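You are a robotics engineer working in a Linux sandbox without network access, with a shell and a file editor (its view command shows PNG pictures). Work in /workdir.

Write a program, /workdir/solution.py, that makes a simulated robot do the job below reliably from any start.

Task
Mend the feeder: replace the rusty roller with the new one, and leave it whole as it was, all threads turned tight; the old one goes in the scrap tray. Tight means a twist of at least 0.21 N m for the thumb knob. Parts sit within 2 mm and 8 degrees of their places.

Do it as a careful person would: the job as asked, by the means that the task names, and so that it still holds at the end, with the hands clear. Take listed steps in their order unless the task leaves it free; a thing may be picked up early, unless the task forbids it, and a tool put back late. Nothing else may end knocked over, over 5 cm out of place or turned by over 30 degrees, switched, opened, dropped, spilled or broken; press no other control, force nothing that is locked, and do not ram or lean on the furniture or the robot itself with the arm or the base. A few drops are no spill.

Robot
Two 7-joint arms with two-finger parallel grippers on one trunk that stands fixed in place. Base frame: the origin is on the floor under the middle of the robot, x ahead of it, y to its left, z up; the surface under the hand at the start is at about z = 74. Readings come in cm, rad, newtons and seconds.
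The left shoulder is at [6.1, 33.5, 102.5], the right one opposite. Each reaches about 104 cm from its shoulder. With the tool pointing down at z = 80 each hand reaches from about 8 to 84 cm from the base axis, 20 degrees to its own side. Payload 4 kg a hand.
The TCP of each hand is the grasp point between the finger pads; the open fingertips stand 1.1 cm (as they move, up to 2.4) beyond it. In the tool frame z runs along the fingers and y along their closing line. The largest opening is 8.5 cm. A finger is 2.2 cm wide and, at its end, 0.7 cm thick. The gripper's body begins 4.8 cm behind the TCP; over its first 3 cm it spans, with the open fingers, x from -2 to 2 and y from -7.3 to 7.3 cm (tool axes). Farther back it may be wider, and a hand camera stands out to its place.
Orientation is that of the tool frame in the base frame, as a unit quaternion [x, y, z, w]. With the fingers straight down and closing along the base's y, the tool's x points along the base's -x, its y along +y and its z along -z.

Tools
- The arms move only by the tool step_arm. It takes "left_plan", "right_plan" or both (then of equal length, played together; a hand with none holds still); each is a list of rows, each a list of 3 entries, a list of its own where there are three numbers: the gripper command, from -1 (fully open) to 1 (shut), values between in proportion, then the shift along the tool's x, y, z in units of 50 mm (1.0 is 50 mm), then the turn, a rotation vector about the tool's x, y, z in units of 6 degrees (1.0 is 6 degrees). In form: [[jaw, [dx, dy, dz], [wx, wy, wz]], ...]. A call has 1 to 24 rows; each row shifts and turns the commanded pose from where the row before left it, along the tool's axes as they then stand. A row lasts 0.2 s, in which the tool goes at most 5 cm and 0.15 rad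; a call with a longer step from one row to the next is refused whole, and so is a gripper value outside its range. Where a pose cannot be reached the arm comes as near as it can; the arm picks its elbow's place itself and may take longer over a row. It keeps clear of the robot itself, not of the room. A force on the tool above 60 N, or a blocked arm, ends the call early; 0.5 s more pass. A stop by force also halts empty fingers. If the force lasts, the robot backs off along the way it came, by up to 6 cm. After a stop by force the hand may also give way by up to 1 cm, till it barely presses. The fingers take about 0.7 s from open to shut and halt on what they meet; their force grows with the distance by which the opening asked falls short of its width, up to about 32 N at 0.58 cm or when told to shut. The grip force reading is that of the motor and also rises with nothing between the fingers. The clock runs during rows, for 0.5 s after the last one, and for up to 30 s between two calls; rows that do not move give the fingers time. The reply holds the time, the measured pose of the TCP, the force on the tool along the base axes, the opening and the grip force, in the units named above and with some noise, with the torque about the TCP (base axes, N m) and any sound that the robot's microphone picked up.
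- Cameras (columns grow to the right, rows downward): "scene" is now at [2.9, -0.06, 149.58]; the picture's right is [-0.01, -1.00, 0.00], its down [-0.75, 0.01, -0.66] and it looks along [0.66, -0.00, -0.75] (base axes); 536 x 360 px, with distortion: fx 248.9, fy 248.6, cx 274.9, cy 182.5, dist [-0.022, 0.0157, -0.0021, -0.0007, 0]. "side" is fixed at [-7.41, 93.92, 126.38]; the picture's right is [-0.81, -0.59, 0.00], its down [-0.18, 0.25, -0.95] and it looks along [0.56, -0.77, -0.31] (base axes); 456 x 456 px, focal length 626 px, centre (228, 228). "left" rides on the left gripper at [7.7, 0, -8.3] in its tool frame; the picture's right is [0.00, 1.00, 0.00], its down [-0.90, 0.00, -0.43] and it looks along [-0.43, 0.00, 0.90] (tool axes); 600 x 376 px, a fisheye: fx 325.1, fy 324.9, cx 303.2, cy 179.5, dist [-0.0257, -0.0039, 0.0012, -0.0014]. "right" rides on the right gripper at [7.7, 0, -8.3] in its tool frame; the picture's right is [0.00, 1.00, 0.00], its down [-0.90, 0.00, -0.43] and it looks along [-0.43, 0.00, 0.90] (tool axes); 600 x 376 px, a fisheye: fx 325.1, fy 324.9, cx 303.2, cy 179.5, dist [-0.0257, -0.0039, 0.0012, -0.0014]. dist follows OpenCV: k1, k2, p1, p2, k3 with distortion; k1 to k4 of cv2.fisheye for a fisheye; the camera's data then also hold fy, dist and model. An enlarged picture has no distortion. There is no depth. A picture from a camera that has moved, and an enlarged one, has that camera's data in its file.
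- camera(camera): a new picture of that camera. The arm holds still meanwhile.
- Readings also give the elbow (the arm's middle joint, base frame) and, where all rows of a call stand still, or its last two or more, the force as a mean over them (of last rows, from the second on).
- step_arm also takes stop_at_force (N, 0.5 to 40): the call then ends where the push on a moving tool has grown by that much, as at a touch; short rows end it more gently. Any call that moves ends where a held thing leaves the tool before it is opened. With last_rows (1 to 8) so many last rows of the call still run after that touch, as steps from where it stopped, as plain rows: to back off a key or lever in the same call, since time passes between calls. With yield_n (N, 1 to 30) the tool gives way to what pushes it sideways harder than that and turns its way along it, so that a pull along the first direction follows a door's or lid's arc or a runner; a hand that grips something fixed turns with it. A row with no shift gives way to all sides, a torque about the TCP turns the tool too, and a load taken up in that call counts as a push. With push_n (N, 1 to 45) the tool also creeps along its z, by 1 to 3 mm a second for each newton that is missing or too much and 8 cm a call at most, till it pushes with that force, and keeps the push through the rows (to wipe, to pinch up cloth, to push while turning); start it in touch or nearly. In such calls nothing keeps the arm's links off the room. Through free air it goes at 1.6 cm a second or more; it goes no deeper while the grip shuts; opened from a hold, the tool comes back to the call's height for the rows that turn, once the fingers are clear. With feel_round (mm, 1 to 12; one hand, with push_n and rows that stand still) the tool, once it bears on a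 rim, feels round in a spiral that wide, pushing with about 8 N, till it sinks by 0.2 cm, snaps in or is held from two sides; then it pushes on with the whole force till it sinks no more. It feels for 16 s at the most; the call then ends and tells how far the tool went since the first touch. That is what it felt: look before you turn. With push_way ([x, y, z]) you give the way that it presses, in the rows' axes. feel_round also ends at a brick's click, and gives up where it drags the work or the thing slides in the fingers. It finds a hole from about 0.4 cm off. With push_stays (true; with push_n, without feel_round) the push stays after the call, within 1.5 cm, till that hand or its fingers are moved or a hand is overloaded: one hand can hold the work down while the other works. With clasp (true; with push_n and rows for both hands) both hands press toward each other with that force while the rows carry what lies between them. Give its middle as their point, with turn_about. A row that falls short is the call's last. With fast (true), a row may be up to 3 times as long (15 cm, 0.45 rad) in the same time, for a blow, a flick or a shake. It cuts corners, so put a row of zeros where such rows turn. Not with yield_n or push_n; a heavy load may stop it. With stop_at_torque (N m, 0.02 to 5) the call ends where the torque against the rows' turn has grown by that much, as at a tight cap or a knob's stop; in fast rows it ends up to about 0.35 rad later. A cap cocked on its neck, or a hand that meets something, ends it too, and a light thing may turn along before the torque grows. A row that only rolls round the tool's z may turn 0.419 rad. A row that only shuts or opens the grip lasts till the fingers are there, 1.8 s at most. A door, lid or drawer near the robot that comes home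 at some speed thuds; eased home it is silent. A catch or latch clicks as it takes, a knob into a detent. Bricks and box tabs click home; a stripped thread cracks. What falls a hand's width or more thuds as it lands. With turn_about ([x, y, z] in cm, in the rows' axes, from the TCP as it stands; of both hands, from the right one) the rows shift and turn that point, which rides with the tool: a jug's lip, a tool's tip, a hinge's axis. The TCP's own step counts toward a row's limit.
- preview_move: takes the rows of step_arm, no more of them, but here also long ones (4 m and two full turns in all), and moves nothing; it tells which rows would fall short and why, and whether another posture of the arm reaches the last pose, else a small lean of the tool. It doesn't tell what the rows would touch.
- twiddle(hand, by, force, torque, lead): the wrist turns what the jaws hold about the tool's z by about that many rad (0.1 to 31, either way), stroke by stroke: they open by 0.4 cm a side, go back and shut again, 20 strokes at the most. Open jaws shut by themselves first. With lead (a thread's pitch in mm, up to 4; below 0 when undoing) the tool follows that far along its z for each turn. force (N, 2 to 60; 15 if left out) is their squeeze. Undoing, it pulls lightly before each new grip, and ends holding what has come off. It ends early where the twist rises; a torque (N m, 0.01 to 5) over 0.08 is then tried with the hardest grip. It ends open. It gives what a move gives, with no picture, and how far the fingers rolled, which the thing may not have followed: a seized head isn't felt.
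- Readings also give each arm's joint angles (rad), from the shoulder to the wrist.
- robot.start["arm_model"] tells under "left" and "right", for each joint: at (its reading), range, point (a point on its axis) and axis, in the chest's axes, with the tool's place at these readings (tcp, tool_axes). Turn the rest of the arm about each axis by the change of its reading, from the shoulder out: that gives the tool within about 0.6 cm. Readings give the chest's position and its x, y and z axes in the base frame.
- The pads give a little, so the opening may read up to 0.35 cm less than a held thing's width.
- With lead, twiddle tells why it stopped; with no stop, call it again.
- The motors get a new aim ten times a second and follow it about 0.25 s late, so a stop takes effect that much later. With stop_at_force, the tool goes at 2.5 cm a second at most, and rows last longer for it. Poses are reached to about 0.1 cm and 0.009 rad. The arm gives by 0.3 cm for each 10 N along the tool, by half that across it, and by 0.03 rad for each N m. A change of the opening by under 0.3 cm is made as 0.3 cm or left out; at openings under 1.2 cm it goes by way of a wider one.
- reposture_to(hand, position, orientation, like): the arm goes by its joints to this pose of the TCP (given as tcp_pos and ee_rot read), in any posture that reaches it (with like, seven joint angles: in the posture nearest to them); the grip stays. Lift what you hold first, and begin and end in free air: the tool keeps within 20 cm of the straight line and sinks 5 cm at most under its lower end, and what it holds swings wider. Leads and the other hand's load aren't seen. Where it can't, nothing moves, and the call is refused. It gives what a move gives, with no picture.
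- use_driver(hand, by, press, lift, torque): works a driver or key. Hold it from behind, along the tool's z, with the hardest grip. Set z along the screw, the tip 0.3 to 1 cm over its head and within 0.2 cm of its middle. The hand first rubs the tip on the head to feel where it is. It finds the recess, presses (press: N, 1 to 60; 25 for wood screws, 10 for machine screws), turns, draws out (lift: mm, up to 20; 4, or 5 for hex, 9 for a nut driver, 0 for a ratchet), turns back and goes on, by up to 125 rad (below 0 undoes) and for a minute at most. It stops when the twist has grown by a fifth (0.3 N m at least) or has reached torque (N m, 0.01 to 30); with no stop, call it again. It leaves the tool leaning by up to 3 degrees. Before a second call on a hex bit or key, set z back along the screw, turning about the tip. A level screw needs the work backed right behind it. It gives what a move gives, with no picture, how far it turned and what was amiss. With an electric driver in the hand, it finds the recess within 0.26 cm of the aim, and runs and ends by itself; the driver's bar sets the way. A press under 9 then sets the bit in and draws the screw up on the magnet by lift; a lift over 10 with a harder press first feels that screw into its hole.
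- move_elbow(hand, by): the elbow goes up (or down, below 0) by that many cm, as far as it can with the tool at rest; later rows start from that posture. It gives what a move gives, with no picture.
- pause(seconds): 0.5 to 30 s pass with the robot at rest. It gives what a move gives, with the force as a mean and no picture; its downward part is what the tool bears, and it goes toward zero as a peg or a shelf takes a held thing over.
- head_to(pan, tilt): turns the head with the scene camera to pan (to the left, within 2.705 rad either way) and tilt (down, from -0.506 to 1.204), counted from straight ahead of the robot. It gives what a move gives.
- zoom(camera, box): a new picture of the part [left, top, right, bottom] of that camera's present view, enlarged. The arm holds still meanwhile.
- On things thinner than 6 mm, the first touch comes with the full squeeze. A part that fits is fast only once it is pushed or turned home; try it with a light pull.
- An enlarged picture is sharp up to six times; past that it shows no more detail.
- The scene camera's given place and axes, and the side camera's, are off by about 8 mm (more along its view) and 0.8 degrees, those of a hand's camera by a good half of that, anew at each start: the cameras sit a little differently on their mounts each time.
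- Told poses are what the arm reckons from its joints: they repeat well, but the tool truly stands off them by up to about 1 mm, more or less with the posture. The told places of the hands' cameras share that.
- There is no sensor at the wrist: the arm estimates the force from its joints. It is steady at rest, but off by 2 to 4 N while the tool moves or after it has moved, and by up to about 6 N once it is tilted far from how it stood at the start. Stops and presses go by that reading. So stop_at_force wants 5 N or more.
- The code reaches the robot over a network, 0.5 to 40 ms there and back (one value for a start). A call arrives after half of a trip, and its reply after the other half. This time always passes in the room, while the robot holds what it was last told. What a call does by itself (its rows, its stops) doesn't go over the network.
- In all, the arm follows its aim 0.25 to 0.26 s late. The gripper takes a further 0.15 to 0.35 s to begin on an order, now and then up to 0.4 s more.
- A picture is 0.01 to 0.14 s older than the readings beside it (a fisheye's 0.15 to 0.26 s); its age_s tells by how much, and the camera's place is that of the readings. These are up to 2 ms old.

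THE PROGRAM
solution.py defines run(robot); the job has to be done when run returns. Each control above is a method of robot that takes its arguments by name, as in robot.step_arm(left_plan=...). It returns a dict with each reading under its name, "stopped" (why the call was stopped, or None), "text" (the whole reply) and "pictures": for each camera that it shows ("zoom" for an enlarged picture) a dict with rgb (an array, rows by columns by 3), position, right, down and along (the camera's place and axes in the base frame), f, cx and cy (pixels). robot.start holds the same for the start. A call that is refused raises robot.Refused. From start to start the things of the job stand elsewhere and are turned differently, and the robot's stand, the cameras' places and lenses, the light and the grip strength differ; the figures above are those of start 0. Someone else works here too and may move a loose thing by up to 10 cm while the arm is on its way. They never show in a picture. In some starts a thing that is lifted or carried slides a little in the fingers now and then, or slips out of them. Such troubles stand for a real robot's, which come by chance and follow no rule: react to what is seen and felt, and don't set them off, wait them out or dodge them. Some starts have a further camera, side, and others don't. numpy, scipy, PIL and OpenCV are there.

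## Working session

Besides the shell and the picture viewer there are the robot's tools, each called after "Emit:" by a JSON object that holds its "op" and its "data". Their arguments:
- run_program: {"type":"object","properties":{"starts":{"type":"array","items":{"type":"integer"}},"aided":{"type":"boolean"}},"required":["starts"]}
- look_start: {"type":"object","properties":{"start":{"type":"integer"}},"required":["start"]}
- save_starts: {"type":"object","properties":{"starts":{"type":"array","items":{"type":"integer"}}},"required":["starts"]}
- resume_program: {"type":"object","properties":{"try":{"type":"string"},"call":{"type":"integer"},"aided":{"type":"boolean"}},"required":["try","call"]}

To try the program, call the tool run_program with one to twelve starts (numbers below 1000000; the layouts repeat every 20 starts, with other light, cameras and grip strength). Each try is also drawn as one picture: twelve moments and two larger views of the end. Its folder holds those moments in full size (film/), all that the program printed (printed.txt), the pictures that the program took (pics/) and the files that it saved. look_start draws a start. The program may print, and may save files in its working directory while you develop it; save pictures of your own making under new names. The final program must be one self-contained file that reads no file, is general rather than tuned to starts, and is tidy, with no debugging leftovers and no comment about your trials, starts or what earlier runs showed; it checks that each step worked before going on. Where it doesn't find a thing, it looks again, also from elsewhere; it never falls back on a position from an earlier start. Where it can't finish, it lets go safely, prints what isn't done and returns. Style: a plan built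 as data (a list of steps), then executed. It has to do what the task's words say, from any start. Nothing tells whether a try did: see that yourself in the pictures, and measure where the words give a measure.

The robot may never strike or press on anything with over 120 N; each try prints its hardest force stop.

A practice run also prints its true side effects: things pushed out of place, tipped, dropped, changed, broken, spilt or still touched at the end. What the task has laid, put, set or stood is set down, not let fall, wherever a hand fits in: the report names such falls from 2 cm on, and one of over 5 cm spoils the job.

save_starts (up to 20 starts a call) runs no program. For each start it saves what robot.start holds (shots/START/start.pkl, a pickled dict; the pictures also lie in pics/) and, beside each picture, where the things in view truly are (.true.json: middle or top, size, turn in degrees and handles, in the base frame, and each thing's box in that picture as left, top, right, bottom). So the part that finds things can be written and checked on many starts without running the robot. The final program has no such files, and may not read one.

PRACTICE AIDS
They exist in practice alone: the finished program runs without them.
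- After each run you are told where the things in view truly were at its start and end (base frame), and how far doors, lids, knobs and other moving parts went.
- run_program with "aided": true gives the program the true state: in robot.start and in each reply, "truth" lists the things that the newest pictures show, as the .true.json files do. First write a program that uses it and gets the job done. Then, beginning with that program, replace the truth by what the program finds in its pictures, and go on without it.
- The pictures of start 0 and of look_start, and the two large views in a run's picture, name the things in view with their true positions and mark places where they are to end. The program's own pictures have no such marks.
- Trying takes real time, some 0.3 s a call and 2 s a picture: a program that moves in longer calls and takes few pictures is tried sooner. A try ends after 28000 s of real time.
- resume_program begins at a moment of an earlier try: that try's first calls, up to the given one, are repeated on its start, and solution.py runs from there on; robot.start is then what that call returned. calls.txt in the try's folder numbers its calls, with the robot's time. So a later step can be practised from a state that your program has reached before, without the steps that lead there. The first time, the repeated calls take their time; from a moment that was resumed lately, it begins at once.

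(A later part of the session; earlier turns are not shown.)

```bash
cd /workdir; ls runs/013_start4 | head -20; cut -c1-210 runs/013_start4/log.txt | grep -v '^[0-9]* zoom' | head -150
```

```text
calls.txt
film
film.png
fit_005_7.jpg
fit_007_7.jpg
fit_009_7.jpg
fit_011_7.jpg
fit_019_7.jpg
fit_021_7.jpg
fit_023_7.jpg
fit_025_7.jpg
fit_030_1.jpg
fit_042_1.jpg
fit_044_1.jpg
fit_050_1.jpg
fit_053_3.jpg
fit_063_1.jpg
fit_065_1.jpg
fit_071_3.jpg
fit_073_6.jpg
##### find the feeder
1 4s step_ar r 17  [ 40.87 -35.53  97.03] yaw -90.2 [-0.2  0.3] F [-1.1, 1.7, -0.1] w 8.51 j7 1.5 el -37  
2 8s step_ar l 17  [41.09 35.58 97.05] yaw 89.8 [0.  0.2] F [-0.5, -2.5, -1.5] w 8.51 j7 1.6 el 35  
     leaflets [('[70.  -7.5 74. ] yaw -77.3 tilt 22.9', np.float64(-21.0), np.float64(21.0))]
4 12s step_ar r 17  [52.26 -5.03 96.21] yaw -1.8 [-0.  -0.3] F [-1.1, 0.9, -1.2] w 8.51 j7 2.2 el -30  
     fit yellow 7 q 0.76 [51.58 -6.08 81.18] yaw 89.9 tilt 0.2 0.1s
6 14s step_ar r 8  [54.92 -6.23 89.44] yaw -3.3 [0.1 0.1] F [-0.4, -0.6, 1.0] w 8.51 j7 2.2 el -30  
     fit yellow 7 q 0.78 [51.57 -6.11 81.19] yaw -90.1 tilt 0.0 0.1s
8 18s step_ar r 17  [51.28 -9.42 89.3 ] yaw -95.2 [0.1 0.1] F [1.9, 1.2, 0.7] w 8.51 j7 0.8 el -27  
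     fit yellow 7 q 0.74 [51.07 -6.33 81.19] yaw -90.0 tilt 0.1 0.1s
10 21s step_ar r 8  [50.95 -8.21 95.17] yaw -95.2 [0.1 0.1] F [-1.0, 0.1, 0.6] w 8.51 j7 0.8 el -27  
     fit yellow 7 q 0.74 [51.09 -6.32 81.18] yaw -90.0 tilt 0.3 0.1s
     feeder [51.22 -5.98 81.21] yaw -90.1 tilt 0.0 mount [0. 0. 0. 0. 0. 0.]
12 23s step_ar r 8  [ 51.26 -10.79  89.67] yaw -95.3 [-0.1 -0.4] F [-2.0, 2.1, 0.9] w 8.51 j7 0.8 el -28  
13 25s step_ar r 2  [ 51.26 -10.79  89.68] yaw -95.3 [-0.1 -0.4] F [-2.1, 2.1, 0.8] w 0.0 j7 0.8 el -28  
14 26s step_ar r 3  [ 51.17 -10.85  87.1 ] yaw -95.3 [0.  0.2] F [-2.3, 2.1, 2.4] w 0.0 j7 0.8 el -27  
15 31s step_ar r 24 {'stop_at_force': 5} [ 51.16 -10.8   85.69] yaw -95.3 [0.  0.2] F [-2.2, 0.7, 3.2] w 0.0 j7 0.8 el -27 stopped in row 22 (right hand): the force on the tool changed by as much as was asked; 
16 32s step_ar r 4  [ 51.2  -10.79  89.68] yaw -94.8 [0.  0.2] F [-1.9, 0.7, -1.2] w 0.0 j7 0.8 el -28  
     feeder [51.22 -5.98 81.3 ] yaw -90.1 tilt 0.0 mount [ 0.13  -0.275 -0.255  0.    -0.001  0.001]
17 36s step_ar r 15  [ 40.72 -35.44  96.97] yaw -90.0 [ 0.1 -0.2] F [-1.3, 0.8, 0.6] w 0.0 j7 1.6 el -37  
18 40s step_ar l 20  [52.86 -6.04 96.13] yaw -6.8 [-0.2 -0.1] F [-0.7, 0.6, -2.9] w 8.51 j7 2.4 el 19  
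     fit yellow 7 q 0.77 [51.11 -6.63 81.46] yaw -90.4 tilt 0.6 0.1s
20 43s step_ar l 8  [54.51 -6.86 89.36] yaw -7.3 [ 0. -0.] F [-1.3, -0.3, -0.7] w 8.51 j7 2.4 el 18  
     fit yellow 7 q 0.75 [51.12 -6.6  81.48] yaw -90.5 tilt 0.5 0.1s
22 47s step_ar l 17  [51.38 -3.28 89.38] yaw 84.3 [0.  0.2] F [0.6, -1.1, -0.5] w 8.51 j7 0.9 el 17  
     fit yellow 7 q 0.74 [51.85 -6.34 81.46] yaw -90.4 tilt 0.0 0.1s
24 49s step_ar l 7  [51.85 -4.47 95.16] yaw 84.7 [ 0.1 -0.2] F [0.9, -0.3, -1.1] w 8.51 j7 0.9 el 17  
     fit yellow 7 q 0.75 [51.83 -6.34 81.48] yaw -90.4 tilt 0.2 0.1s
26 54s step_ar l 19  [40.75 35.46 97.07] yaw 90.2 [0.1 0.2] F [-1.5, -0.9, -2.5] w 8.51 j7 1.6 el 34  
     leaflets [('[70.5  -8.25 74.  ] yaw -77.5 tilt 22.9', np.float64(-21.8), np.float64(21.2))]
##### unscrew the knob
     ERR knob [-0.09  0.02 -0.  ] yaw -0.1 true [51.3, -10.8, 82.5] -90.0 tilt 0
28 57s step_ar r 15  [ 51.28 -10.79  88.81] yaw -90.2 [-0.2  0. ] F [-0.5, -0.2, 2.4] w 0.0 j7 0.9 el -28  
29 59s step_ar r 2  [ 51.27 -10.79  88.82] yaw -90.2 [-0.2  0. ] F [-0.5, -0.2, 2.5] w 4.12 j7 0.9 el -28  
     fit red 1 q 0.74 [ 51.23 -10.74  82.63] yaw -89.8 tilt 0.3 0.0s
     ERR knob [-0.07  0.06  0.13] yaw 0.2 true [51.3, -10.8, 82.5] -90.0 tilt 0
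31 61s step_ar r 11 {'stop_at_force': 8} [ 51.2  -10.87  84.35] yaw -90.2 [-0.2  0. ] F [0.4, 0.8, -1.3] w 4.12 j7 0.9 el -27  
32 62s step_ar r 2  [ 51.21 -10.75  84.51] yaw -90.2 [-0.2  0. ] F [0.9, 0.0, -1.4] w 4.12 j7 0.9 el -27  
33 63s step_ar r 2  [ 51.22 -10.73  84.34] yaw -90.1 [ 0.2 -0. ] F [1.0, 1.2, -1.6] w 4.12 j7 0.9 el -27  
34 64s step_ar r 2  [ 51.2  -10.79  84.53] yaw -90.1 [-0.1  0.1] F [0.6, -0.1, 0.9] w 4.12 j7 0.9 el -27  
35 65s step_ar r 2  [ 51.18 -10.77  84.39] yaw -90.1 [-0.1  0.1] F [-0.2, -0.3, 1.4] w 4.12 j7 0.9 el -27  
36 140s twiddle r 0 {'by': -25, 'lead': -1.0, 'force': 20, 'torque': 0.6} [ 51.28 -10.74  84.71] yaw 50.1 [-0.7 -0.3] F [0.1, 0.2, 1.1] w 4.48 j7 2.9 el -36  ['fingers rolled: -15.01', 'strokes: 6']
37 212s twiddle r 0 {'by': -25, 'lead': -1.0, 'force': 20, 'torque': 0.6} [ 51.34 -10.7   84.98] yaw 49.8 [-0.5 -0.1] F [-1.4, 1.7, -0.5] w 4.48 j7 2.9 el -36  ['fingers rolled: -12.566', 'strokes: 5']
38 279s twiddle r 0 {'by': -25, 'lead': -1.0, 'force': 20, 'torque': 0.6} [ 51.34 -10.79  85.7 ] yaw 49.9 [0.2 0.2] F [-2.4, 1.9, -0.2] w 3.0 j7 2.9 el -36 it has come off its thread and is still held ['fingers
39 280s step_ar r 1  [ 51.34 -10.79  85.69] yaw 49.9 [0.2 0.2] F [-2.5, 1.9, -0.2] w 3.0 j7 2.9 el -36  
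40 281s step_ar r 4  [ 51.36 -10.78  87.16] yaw 49.9 [0.2 0.2] F [-1.7, 0.0, -1.2] w 3.0 j7 3.0 el -36  
41 283s step_ar r 7  [ 51.35 -10.73  90.25] yaw 49.9 [0.2 0.2] F [-0.7, 0.5, 1.1] w 3.0 j7 3.0 el -37  
     fit red 1 q 0.77 [ 51.23 -10.77  88.17] yaw -89.5 tilt 1.3 0.0s
     grip [0.11 0.06 2.08] axis [-1.2  0.4] yaw -40.6
     ERR knob [-0.07  0.03  0.07] yaw 0.5 true [51.3, -10.8, 88.1] 47.0 tilt 1
##### put the knob aside
43 287s step_ar r 17  [39.3  -1.19 81.38] yaw -40.5 [-0.6 -1.4] F [-0.1, 0.3, 0.0] w 2.97 j7 1.2 el -22  
     fit red 1 q 0.78 [39.21 -1.2  79.34] yaw -179.8 tilt 0.1 0.0s
     grip [ 0.11 -0.08  2.04] axis [-1.5  0.3] yaw -40.7
     ERR knob [-0.09 -0.    0.04] yaw 0.2 true [39.3, -1.2, 79.3] -47.0 tilt 1
45 288s step_ar r 2  [39.24 -0.94 79.86] yaw -40.5 [-0.6 -1.4] F [0.8, 0.6, 2.1] w 2.97 j7 1.2 el -21  
46 290s step_ar r 7 {'stop_at_force': 8} [39.33 -0.91 77.12] yaw -40.9 [-0.6 -1.4] F [-1.8, -0.6, 1.8] w 2.97 j7 1.1 el -20  
47 292s step_ar r 8 {'stop_at_force': 5} [39.33 -1.05 76.96] yaw -41.0 [-0.6 -1.4] F [-1.0, -1.7, 1.6] w 2.97 j7 1.1 el -20 stopped in row 7 (right hand): the force on the tool changed by as much as was asked; 
48 293s step_ar r 2  [39.34 -1.04 76.96] yaw -41.0 [-0.6 -1.4] F [-1.0, -1.4, 1.4] w 4.09 j7 1.1 el -20  
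49 295s step_ar r 8  [39.38 -1.01 81.38] yaw -41.0 [-0.6 -1.4] F [0.2, -0.8, 0.6] w 4.09 j7 1.2 el -22  
     fit red 1 q 0.75 [39.23 -1.02 74.91] yaw 179.7 tilt 0.1 0.0s
     ERR knob [-0.17  0.08  0.11] yaw -0.3 true [39.4, -1.1, 74.8] -48.0 tilt 0
##### put the bar aside
     ERR bar [-0.08  0.02 -0.  ] yaw -0.1 true [51.3, -6.0, 81.3] -90.0 tilt 0
51 298s step_ar r 12  [51.25 -5.9  88.03] yaw -89.8 [-0.2  0.2] F [-0.7, 0.8, 1.8] w 4.03 j7 0.8 el -25  
52 300s step_ar r 2  [51.25 -5.9  88.03] yaw -89.8 [-0.2  0.2] F [-0.7, 0.8, 1.8] w 3.56 j7 0.8 el -25  
     fit yellow 3 q 0.85 [51.21 -5.98 81.28] yaw -90.1 tilt 0.2 0.1s
     ERR bar [-0.09  0.02 -0.02] yaw -0.1 true [51.3, -6.0, 81.3] -90.0 tilt 0
54 301s step_ar r 3  [51.22 -6.01 85.62] yaw -90.3 [0.3 0.2] F [0.0, 0.5, -0.1] w 3.56 j7 0.8 el -25  
55 303s step_ar r 7 {'stop_at_force': 8} [51.24 -6.03 83.5 ] yaw -90.3 [ 0.2 -0.3] F [-0.8, 0.7, 1.3] w 3.56 j7 0.8 el -24  
56 304s step_ar r 2  [51.18 -5.95 83.45] yaw -89.8 [ 0.2 -0.3] F [-1.6, -0.7, 1.1] w 3.56 j7 0.8 el -24  
57 305s step_ar r 2  [51.19 -5.94 83.45] yaw -90.3 [0.3 0.2] F [-1.3, -0.4, 1.0] w 3.56 j7 0.8 el -24  
58 306s step_ar r 2  [51.21 -6.08 83.47] yaw -89.8 [0.3 0.2] F [-0.7, -0.8, 1.4] w 3.56 j7 0.8 el -24  
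59 307s step_ar r 2  [51.2  -5.97 83.46] yaw -90.3 [ 0.2 -0.3] F [-0.6, -1.8, 1.1] w 3.56 j7 0.8 el -24  
60 308s step_ar r 2  [51.25 -5.98 83.47] yaw -90.3 [ 0.3 -0.5] F [1.1, -1.7, 0.6] w 2.41 j7 0.8 el -24  
61 310s step_ar r 6  [51.23 -5.94 85.68] yaw -90.3 [ 0.3 -0.3] F [-0.9, -1.0, -1.8] w 2.41 j7 0.8 el -25  
62 311s step_ar r 6  [51.16 -5.98 87.98] yaw -90.3 [ 0.2 -0.3] F [-0.7, 0.1, -2.2] w 2.41 j7 0.8 el -25  
     fit yellow 1 q 0.91 [51.1  -6.04 85.78] yaw -90.4 tilt 0.1 0.0s
     grip [-0.07 -0.07  2.19] axis [0.1 0.4] yaw -180.0
     ERR bar [-0.1  -0.04 -0.02] yaw -0.4 true [51.2, -6.0, 85.8] -90.0 tilt 0
64 315s step_ar r 14  [36.46 13.28 81.13] yaw -29.9 [ 0.5 -0. ] F [-0.5, -1.6, -1.9] w 2.41 j7 1.2 el -13  
     fit yellow 1 q 0.90 [36.4  13.26 78.69] yaw -30.1 tilt 0.1 0.0s
     grip [ 0.03 -0.07  2.44] axis [0.2 0.3] yaw -179.8
     ERR bar [-0.1  -0.04 -0.01] yaw -0.1 true [36.5, 13.3, 78.7] -30.0 tilt 0
66 316s step_ar r 2  [36.56 13.28 79.86] yaw -29.9 [ 0.5 -0. ] F [-1.5, -1.0, 1.0] w 2.41 j7 1.2 el -13  
67 318s step_ar r 7 {'stop_at_force': 8} [36.57 13.31 77.07] yaw -29.9 [ 0.5 -0. ] F [-0.3, 0.9, 0.6] w 2.41 j7 1.2 el -12  
68 320s step_ar r 7 {'stop_at_force': 5} [36.57 13.3  76.81] yaw -29.5 [0.3 0.1] F [-1.1, 1.3, 1.3] w 2.41 j7 1.2 el -12 stopped in row 7 (right hand): the force on the tool changed by as much as was asked; the
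69 322s step_ar r 2  [36.57 13.3  76.81] yaw -29.5 [0.3 0.1] F [-1.2, 1.1, 2.0] w 3.47 j7 1.2 el -12  
70 324s step_ar r 8  [36.55 13.27 81.32] yaw -29.5 [0.3 0.1] F [-2.6, -0.4, 1.6] w 3.47 j7 1.3 el -13  
     fit yellow 3 q 0.97 [36.48 13.26 74.35] yaw -29.7 tilt 0.2 0.1s
     ERR bar [-0.12 -0.04 -0.05] yaw 0.3 true [36.6, 13.3, 74.4] -30.0 tilt 0
##### see how the shaft is turned
72 328s step_ar r 17  [52.64 -9.62 86.28] yaw -68.8 [ 0.  -0.2] F [0.1, -0.2, 2.1] w 3.47 j7 1.2 el -28  
     fit rust 6 q 0.84 [51.24 -6.02 80.07] yaw -0.8 tilt 0.1 0.1s
##### put the rusty roller in the scrap tray
74 332s step_ar r 16  [ 40.84 -35.49  97.07] yaw -90.2 [-0.1 -0.1] F [-1.0, 1.5, 1.7] w 3.47 j7 1.5 el -37  
     spots scrap tray [array([53.8, 20. , 75.4])]
76 335s step_ar l 12  [54.2  21.28 91.25] yaw 64.5 [-0.  -0.2] F [-0.5, -0.3, -0.9] w 8.51 j7 1.7 el 31  
     fit red 36 q 0.98 [53.13 19.9  75.33] yaw 89.6 tilt 0.1 0.3s
     ERR scrap tray [ 0.03 -0.1  -0.07] yaw -0.4 true [53.1, 20.0, 75.4] -90.0 tilt 0
     ERR rusty roller [-0.08  0.02 -0.  ] yaw -0.8 true [51.3, -6.0, 80.1] -90.0 tilt 0
78 339s step_ar l 15  [51.15 -5.93 86.39] yaw 74.2 [0.2 0.1] F [-1.0, 0.1, -0.1] w 8.51 j7 1.1 el 14  
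79 340s step_ar l 2  [51.15 -5.93 86.39] yaw 74.2 [0.2 0.1] F [-1.0, 0.1, -0.2] w 5.12 j7 1.1 el 14  
     fit rust 3 q 0.83 [51.38 -6.1  80.04] yaw -0.1 tilt 0.6 0.0s
     ERR rusty roller [ 0.08 -0.1  -0.06] yaw -0.1 true [51.3, -6.0, 80.1] -90.0 tilt 0
81 341s step_ar l 3  [51.38 -6.09 84.17] yaw 74.5 [-0.6  0.2] F [-2.4, -0.9, -0.6] w 5.12 j7 1.1 el 14  
82 343s step_ar l 7 {'stop_at_force': 8} [51.34 -6.13 81.87] yaw 74.9 [-0.6 -0. ] F [-0.1, -1.3, 0.8] w 5.12 j7 1.1 el 14  
83 344s step_ar l 2  [51.36 -6.14 81.91] yaw 74.9 [-0.7 -0.1] F [-0.1, -1.3, 0.8] w 5.12 j7 1.1 el 14  
84 345s step_ar l 2  [51.36 -6.06 82.05] yaw 74.9 [-0.7 -0.1] F [-0.5, -0.9, 0.1] w 5.12 j7 1.1 el 14  
85 346s step_ar l 2  [51.42 -6.07 81.89] yaw 74.9 [-0.7 -0.1] F [-0.5, -1.1, 0.2] w 5.12 j7 1.1 el 14  
86 347s step_ar l 2  [51.43 -6.09 81.91] yaw 74.9 [-0.1 -0.2] F [-0.1, -1.2, 0.1] w 5.12 j7 1.1 el 14  
87 349s step_ar l 2  [51.4  -6.09 81.9 ] yaw 74.9 [-0.1 -0.1] F [0.2, -1.4, 0.2] w 3.95 j7 1.1 el 14  
88 351s step_ar l 6  [51.39 -6.07 84.24] yaw 74.9 [-0.1 -0.1] F [1.1, -0.2, -1.9] w 3.95 j7 1.1 el 14  
89 352s step_ar l 6  [51.41 -6.06 86.4 ] yaw 74.9 [-0.1 -0.1] F [0.4, -0.2, -2.2] w 3.95 j7 1.1 el 14  
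     fit rust 1 q 0.79 [51.4  -6.07 84.52] yaw -0.4 tilt 0.5 0.0s
     grip [0.01 0.01 1.88] axis [-0.5 -0.1] yaw -104.7
     ERR rusty roller [ 0.1  -0.07 -0.08] yaw -0.4 true [51.3, -6.0, 84.6] -90.0 tilt 0
91 356s step_ar l 15  [52.93 19.82 81.34] yaw 30.9 [ 0.2 -0.3] F [-2.7, 1.3, -0.9] w 3.95 j7 2.1 el 31  
     fit rust 1 q 0.79 [53.04 19.74 79.53] yaw -44.6 tilt 0.3 0.0s
     grip [-0.04 -0.13  1.81] axis [-0.3 -0.3] yaw -104.5
     ERR rusty roller [ 0.14 -0.06 -0.07] yaw -0.6 true [52.9, 19.8, 79.6] -134.0 tilt 0
     fit red 3 q 0.57 [53.27 19.9  75.33] yaw 89.7 tilt 0.2 0.1s
     ERR scrap tray [ 0.17 -0.1  -0.07] yaw -0.3 true [53.1, 20.0, 75.4] -90.0 tilt 0
94 357s step_ar l 2  [53.18 20.05 79.88] yaw 30.3 [-0.3 -0.3] F [-0.8, 0.0, 0.6] w 3.95 j7 2.1 el 32  
95 359s step_ar l 7 {'stop_at_force': 8} [53.18 20.01 77.22] yaw 30.3 [-0.3 -0.3] F [-0.9, -1.3, -1.3] w 3.95 j7 2.1 el 31  
96 361s step_ar l 8 {'stop_at_force': 5} [53.21 20.   76.89] yaw 30.3 [-0.1 -0.5] F [-1.7, -0.6, 0.2] w 3.95 j7 2.1 el 31 stopped in row 8 (left hand): the force on the tool changed by as much as was asked; the
97 362s step_ar l 2  [53.21 20.   76.89] yaw 30.7 [-0.1 -0.5] F [-0.8, -0.6, -0.2] w 5.07 j7 2.1 el 31  
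98 365s step_ar l 8  [53.17 19.95 81.43] yaw 30.7 [-0.1 -0.5] F [-1.3, -0.5, -1.4] w 5.07 j7 2.1 el 32  
     fit rust 3 q 0.75 [53.28 19.92 75.02] yaw -45.0 tilt 0.4 0.1s
     ERR rusty roller [ 0.08 -0.08 -0.08] yaw 0.0 true [53.2, 20.0, 75.1] -135.0 tilt 0
##### put the new roller on the shaft
100 368s step_ar l 14  [41.12 35.55 96.94] yaw 89.8 [-0.2 -0.3] F [1.0, -1.3, -1.3] w 5.07 j7 1.6 el 35  
     spots new roller [array([ 58.2, -20.2,  74.7]), array([ 71. , -47.5,  74.7]), array([50.5, 34. , 74.7])]
102 372s step_ar r 14  [ 59.47 -22.85  84.77] yaw -65.7 [-0.2  0.1] F [0.1, 0.2, 1.3] w 3.47 j7 1.5 el -35  
     fit grey 6 q 0.75 [ 58.55 -20.74  74.58] yaw 60.2 tilt 0.0 0.1s
     ERR new roller [-0.05 -0.04 -0.12] yaw 0.2 true [58.6, -20.7, 74.7] 150.0 tilt 0
104 374s step_ar r 8  [ 58.6  -20.69  80.99] yaw -45.0 [ 0.3 -0.2] F [-2.0, 2.0, 0.3] w 3.47 j7 1.8 el -35  
105 376s step_ar r 2  [ 58.6  -20.69  80.99] yaw -45.0 [ 0.3 -0.2] F [-2.1, 1.9, 0.2] w 5.07 j7 1.8 el -35  
     fit grey 3 q 0.81 [ 58.58 -20.75  74.59] yaw 60.4 tilt 0.1 0.0s
     ERR new roller [-0.02 -0.05 -0.11] yaw 0.4 true [58.6, -20.7, 74.7] 150.0 tilt 0
107 377s step_ar r 3  [ 58.54 -20.76  78.66] yaw -44.5 [0.2 0.3] F [-1.4, 0.3, 1.6] w 5.07 j7 1.8 el -35  
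108 379s step_ar r 7 {'stop_at_force': 8} [ 58.63 -20.81  76.44] yaw -44.7 [-0.2  0.2] F [-1.7, 0.3, 2.1] w 5.07 j7 1.8 el -35  
109 380s step_ar r 2  [ 58.63 -20.73  76.6 ] yaw -44.6 [ 0.3 -0.2] F [-0.7, 1.0, 1.3] w 5.07 j7 1.8 el -35  
110 380s step_ar r 2  [ 58.59 -20.77  76.38] yaw -44.6 [-0.2  0.2] F [-0.3, -0.2, 1.4] w 5.07 j7 1.8 el -35  
111 381s step_ar r 2  [ 58.59 -20.73  76.54] yaw -44.7 [0.3 0.1] F [-0.7, -0.2, 1.1] w 5.07 j7 1.8 el -35  
112 382s step_ar r 2  [ 58.59 -20.75  76.43] yaw -44.7 [0.3 0.1] F [-0.6, -0.8, 1.7] w 5.07 j7 1.8 el -35  
113 384s step_ar r 2  [ 58.59 -20.76  76.46] yaw -44.2 [-0.2  0.2] F [-0.6, -0.5, 1.8] w 3.95 j7 1.8 el -35  
114 386s step_ar r 6  [ 58.57 -20.75  78.76] yaw -44.2 [-0.2  0.2] F [0.2, 2.7, -0.1] w 3.95 j7 1.8 el -35  
115 388s step_ar r 6  [ 58.58 -20.79  80.87] yaw -44.2 [-0.2  0.2] F [1.4, 1.0, -0.7] w 3.95 j7 1.8 el -35  
     fit grey 1 q 0.71 [ 58.57 -20.87  79.03] yaw 60.1 tilt 0.3 0.0s
```

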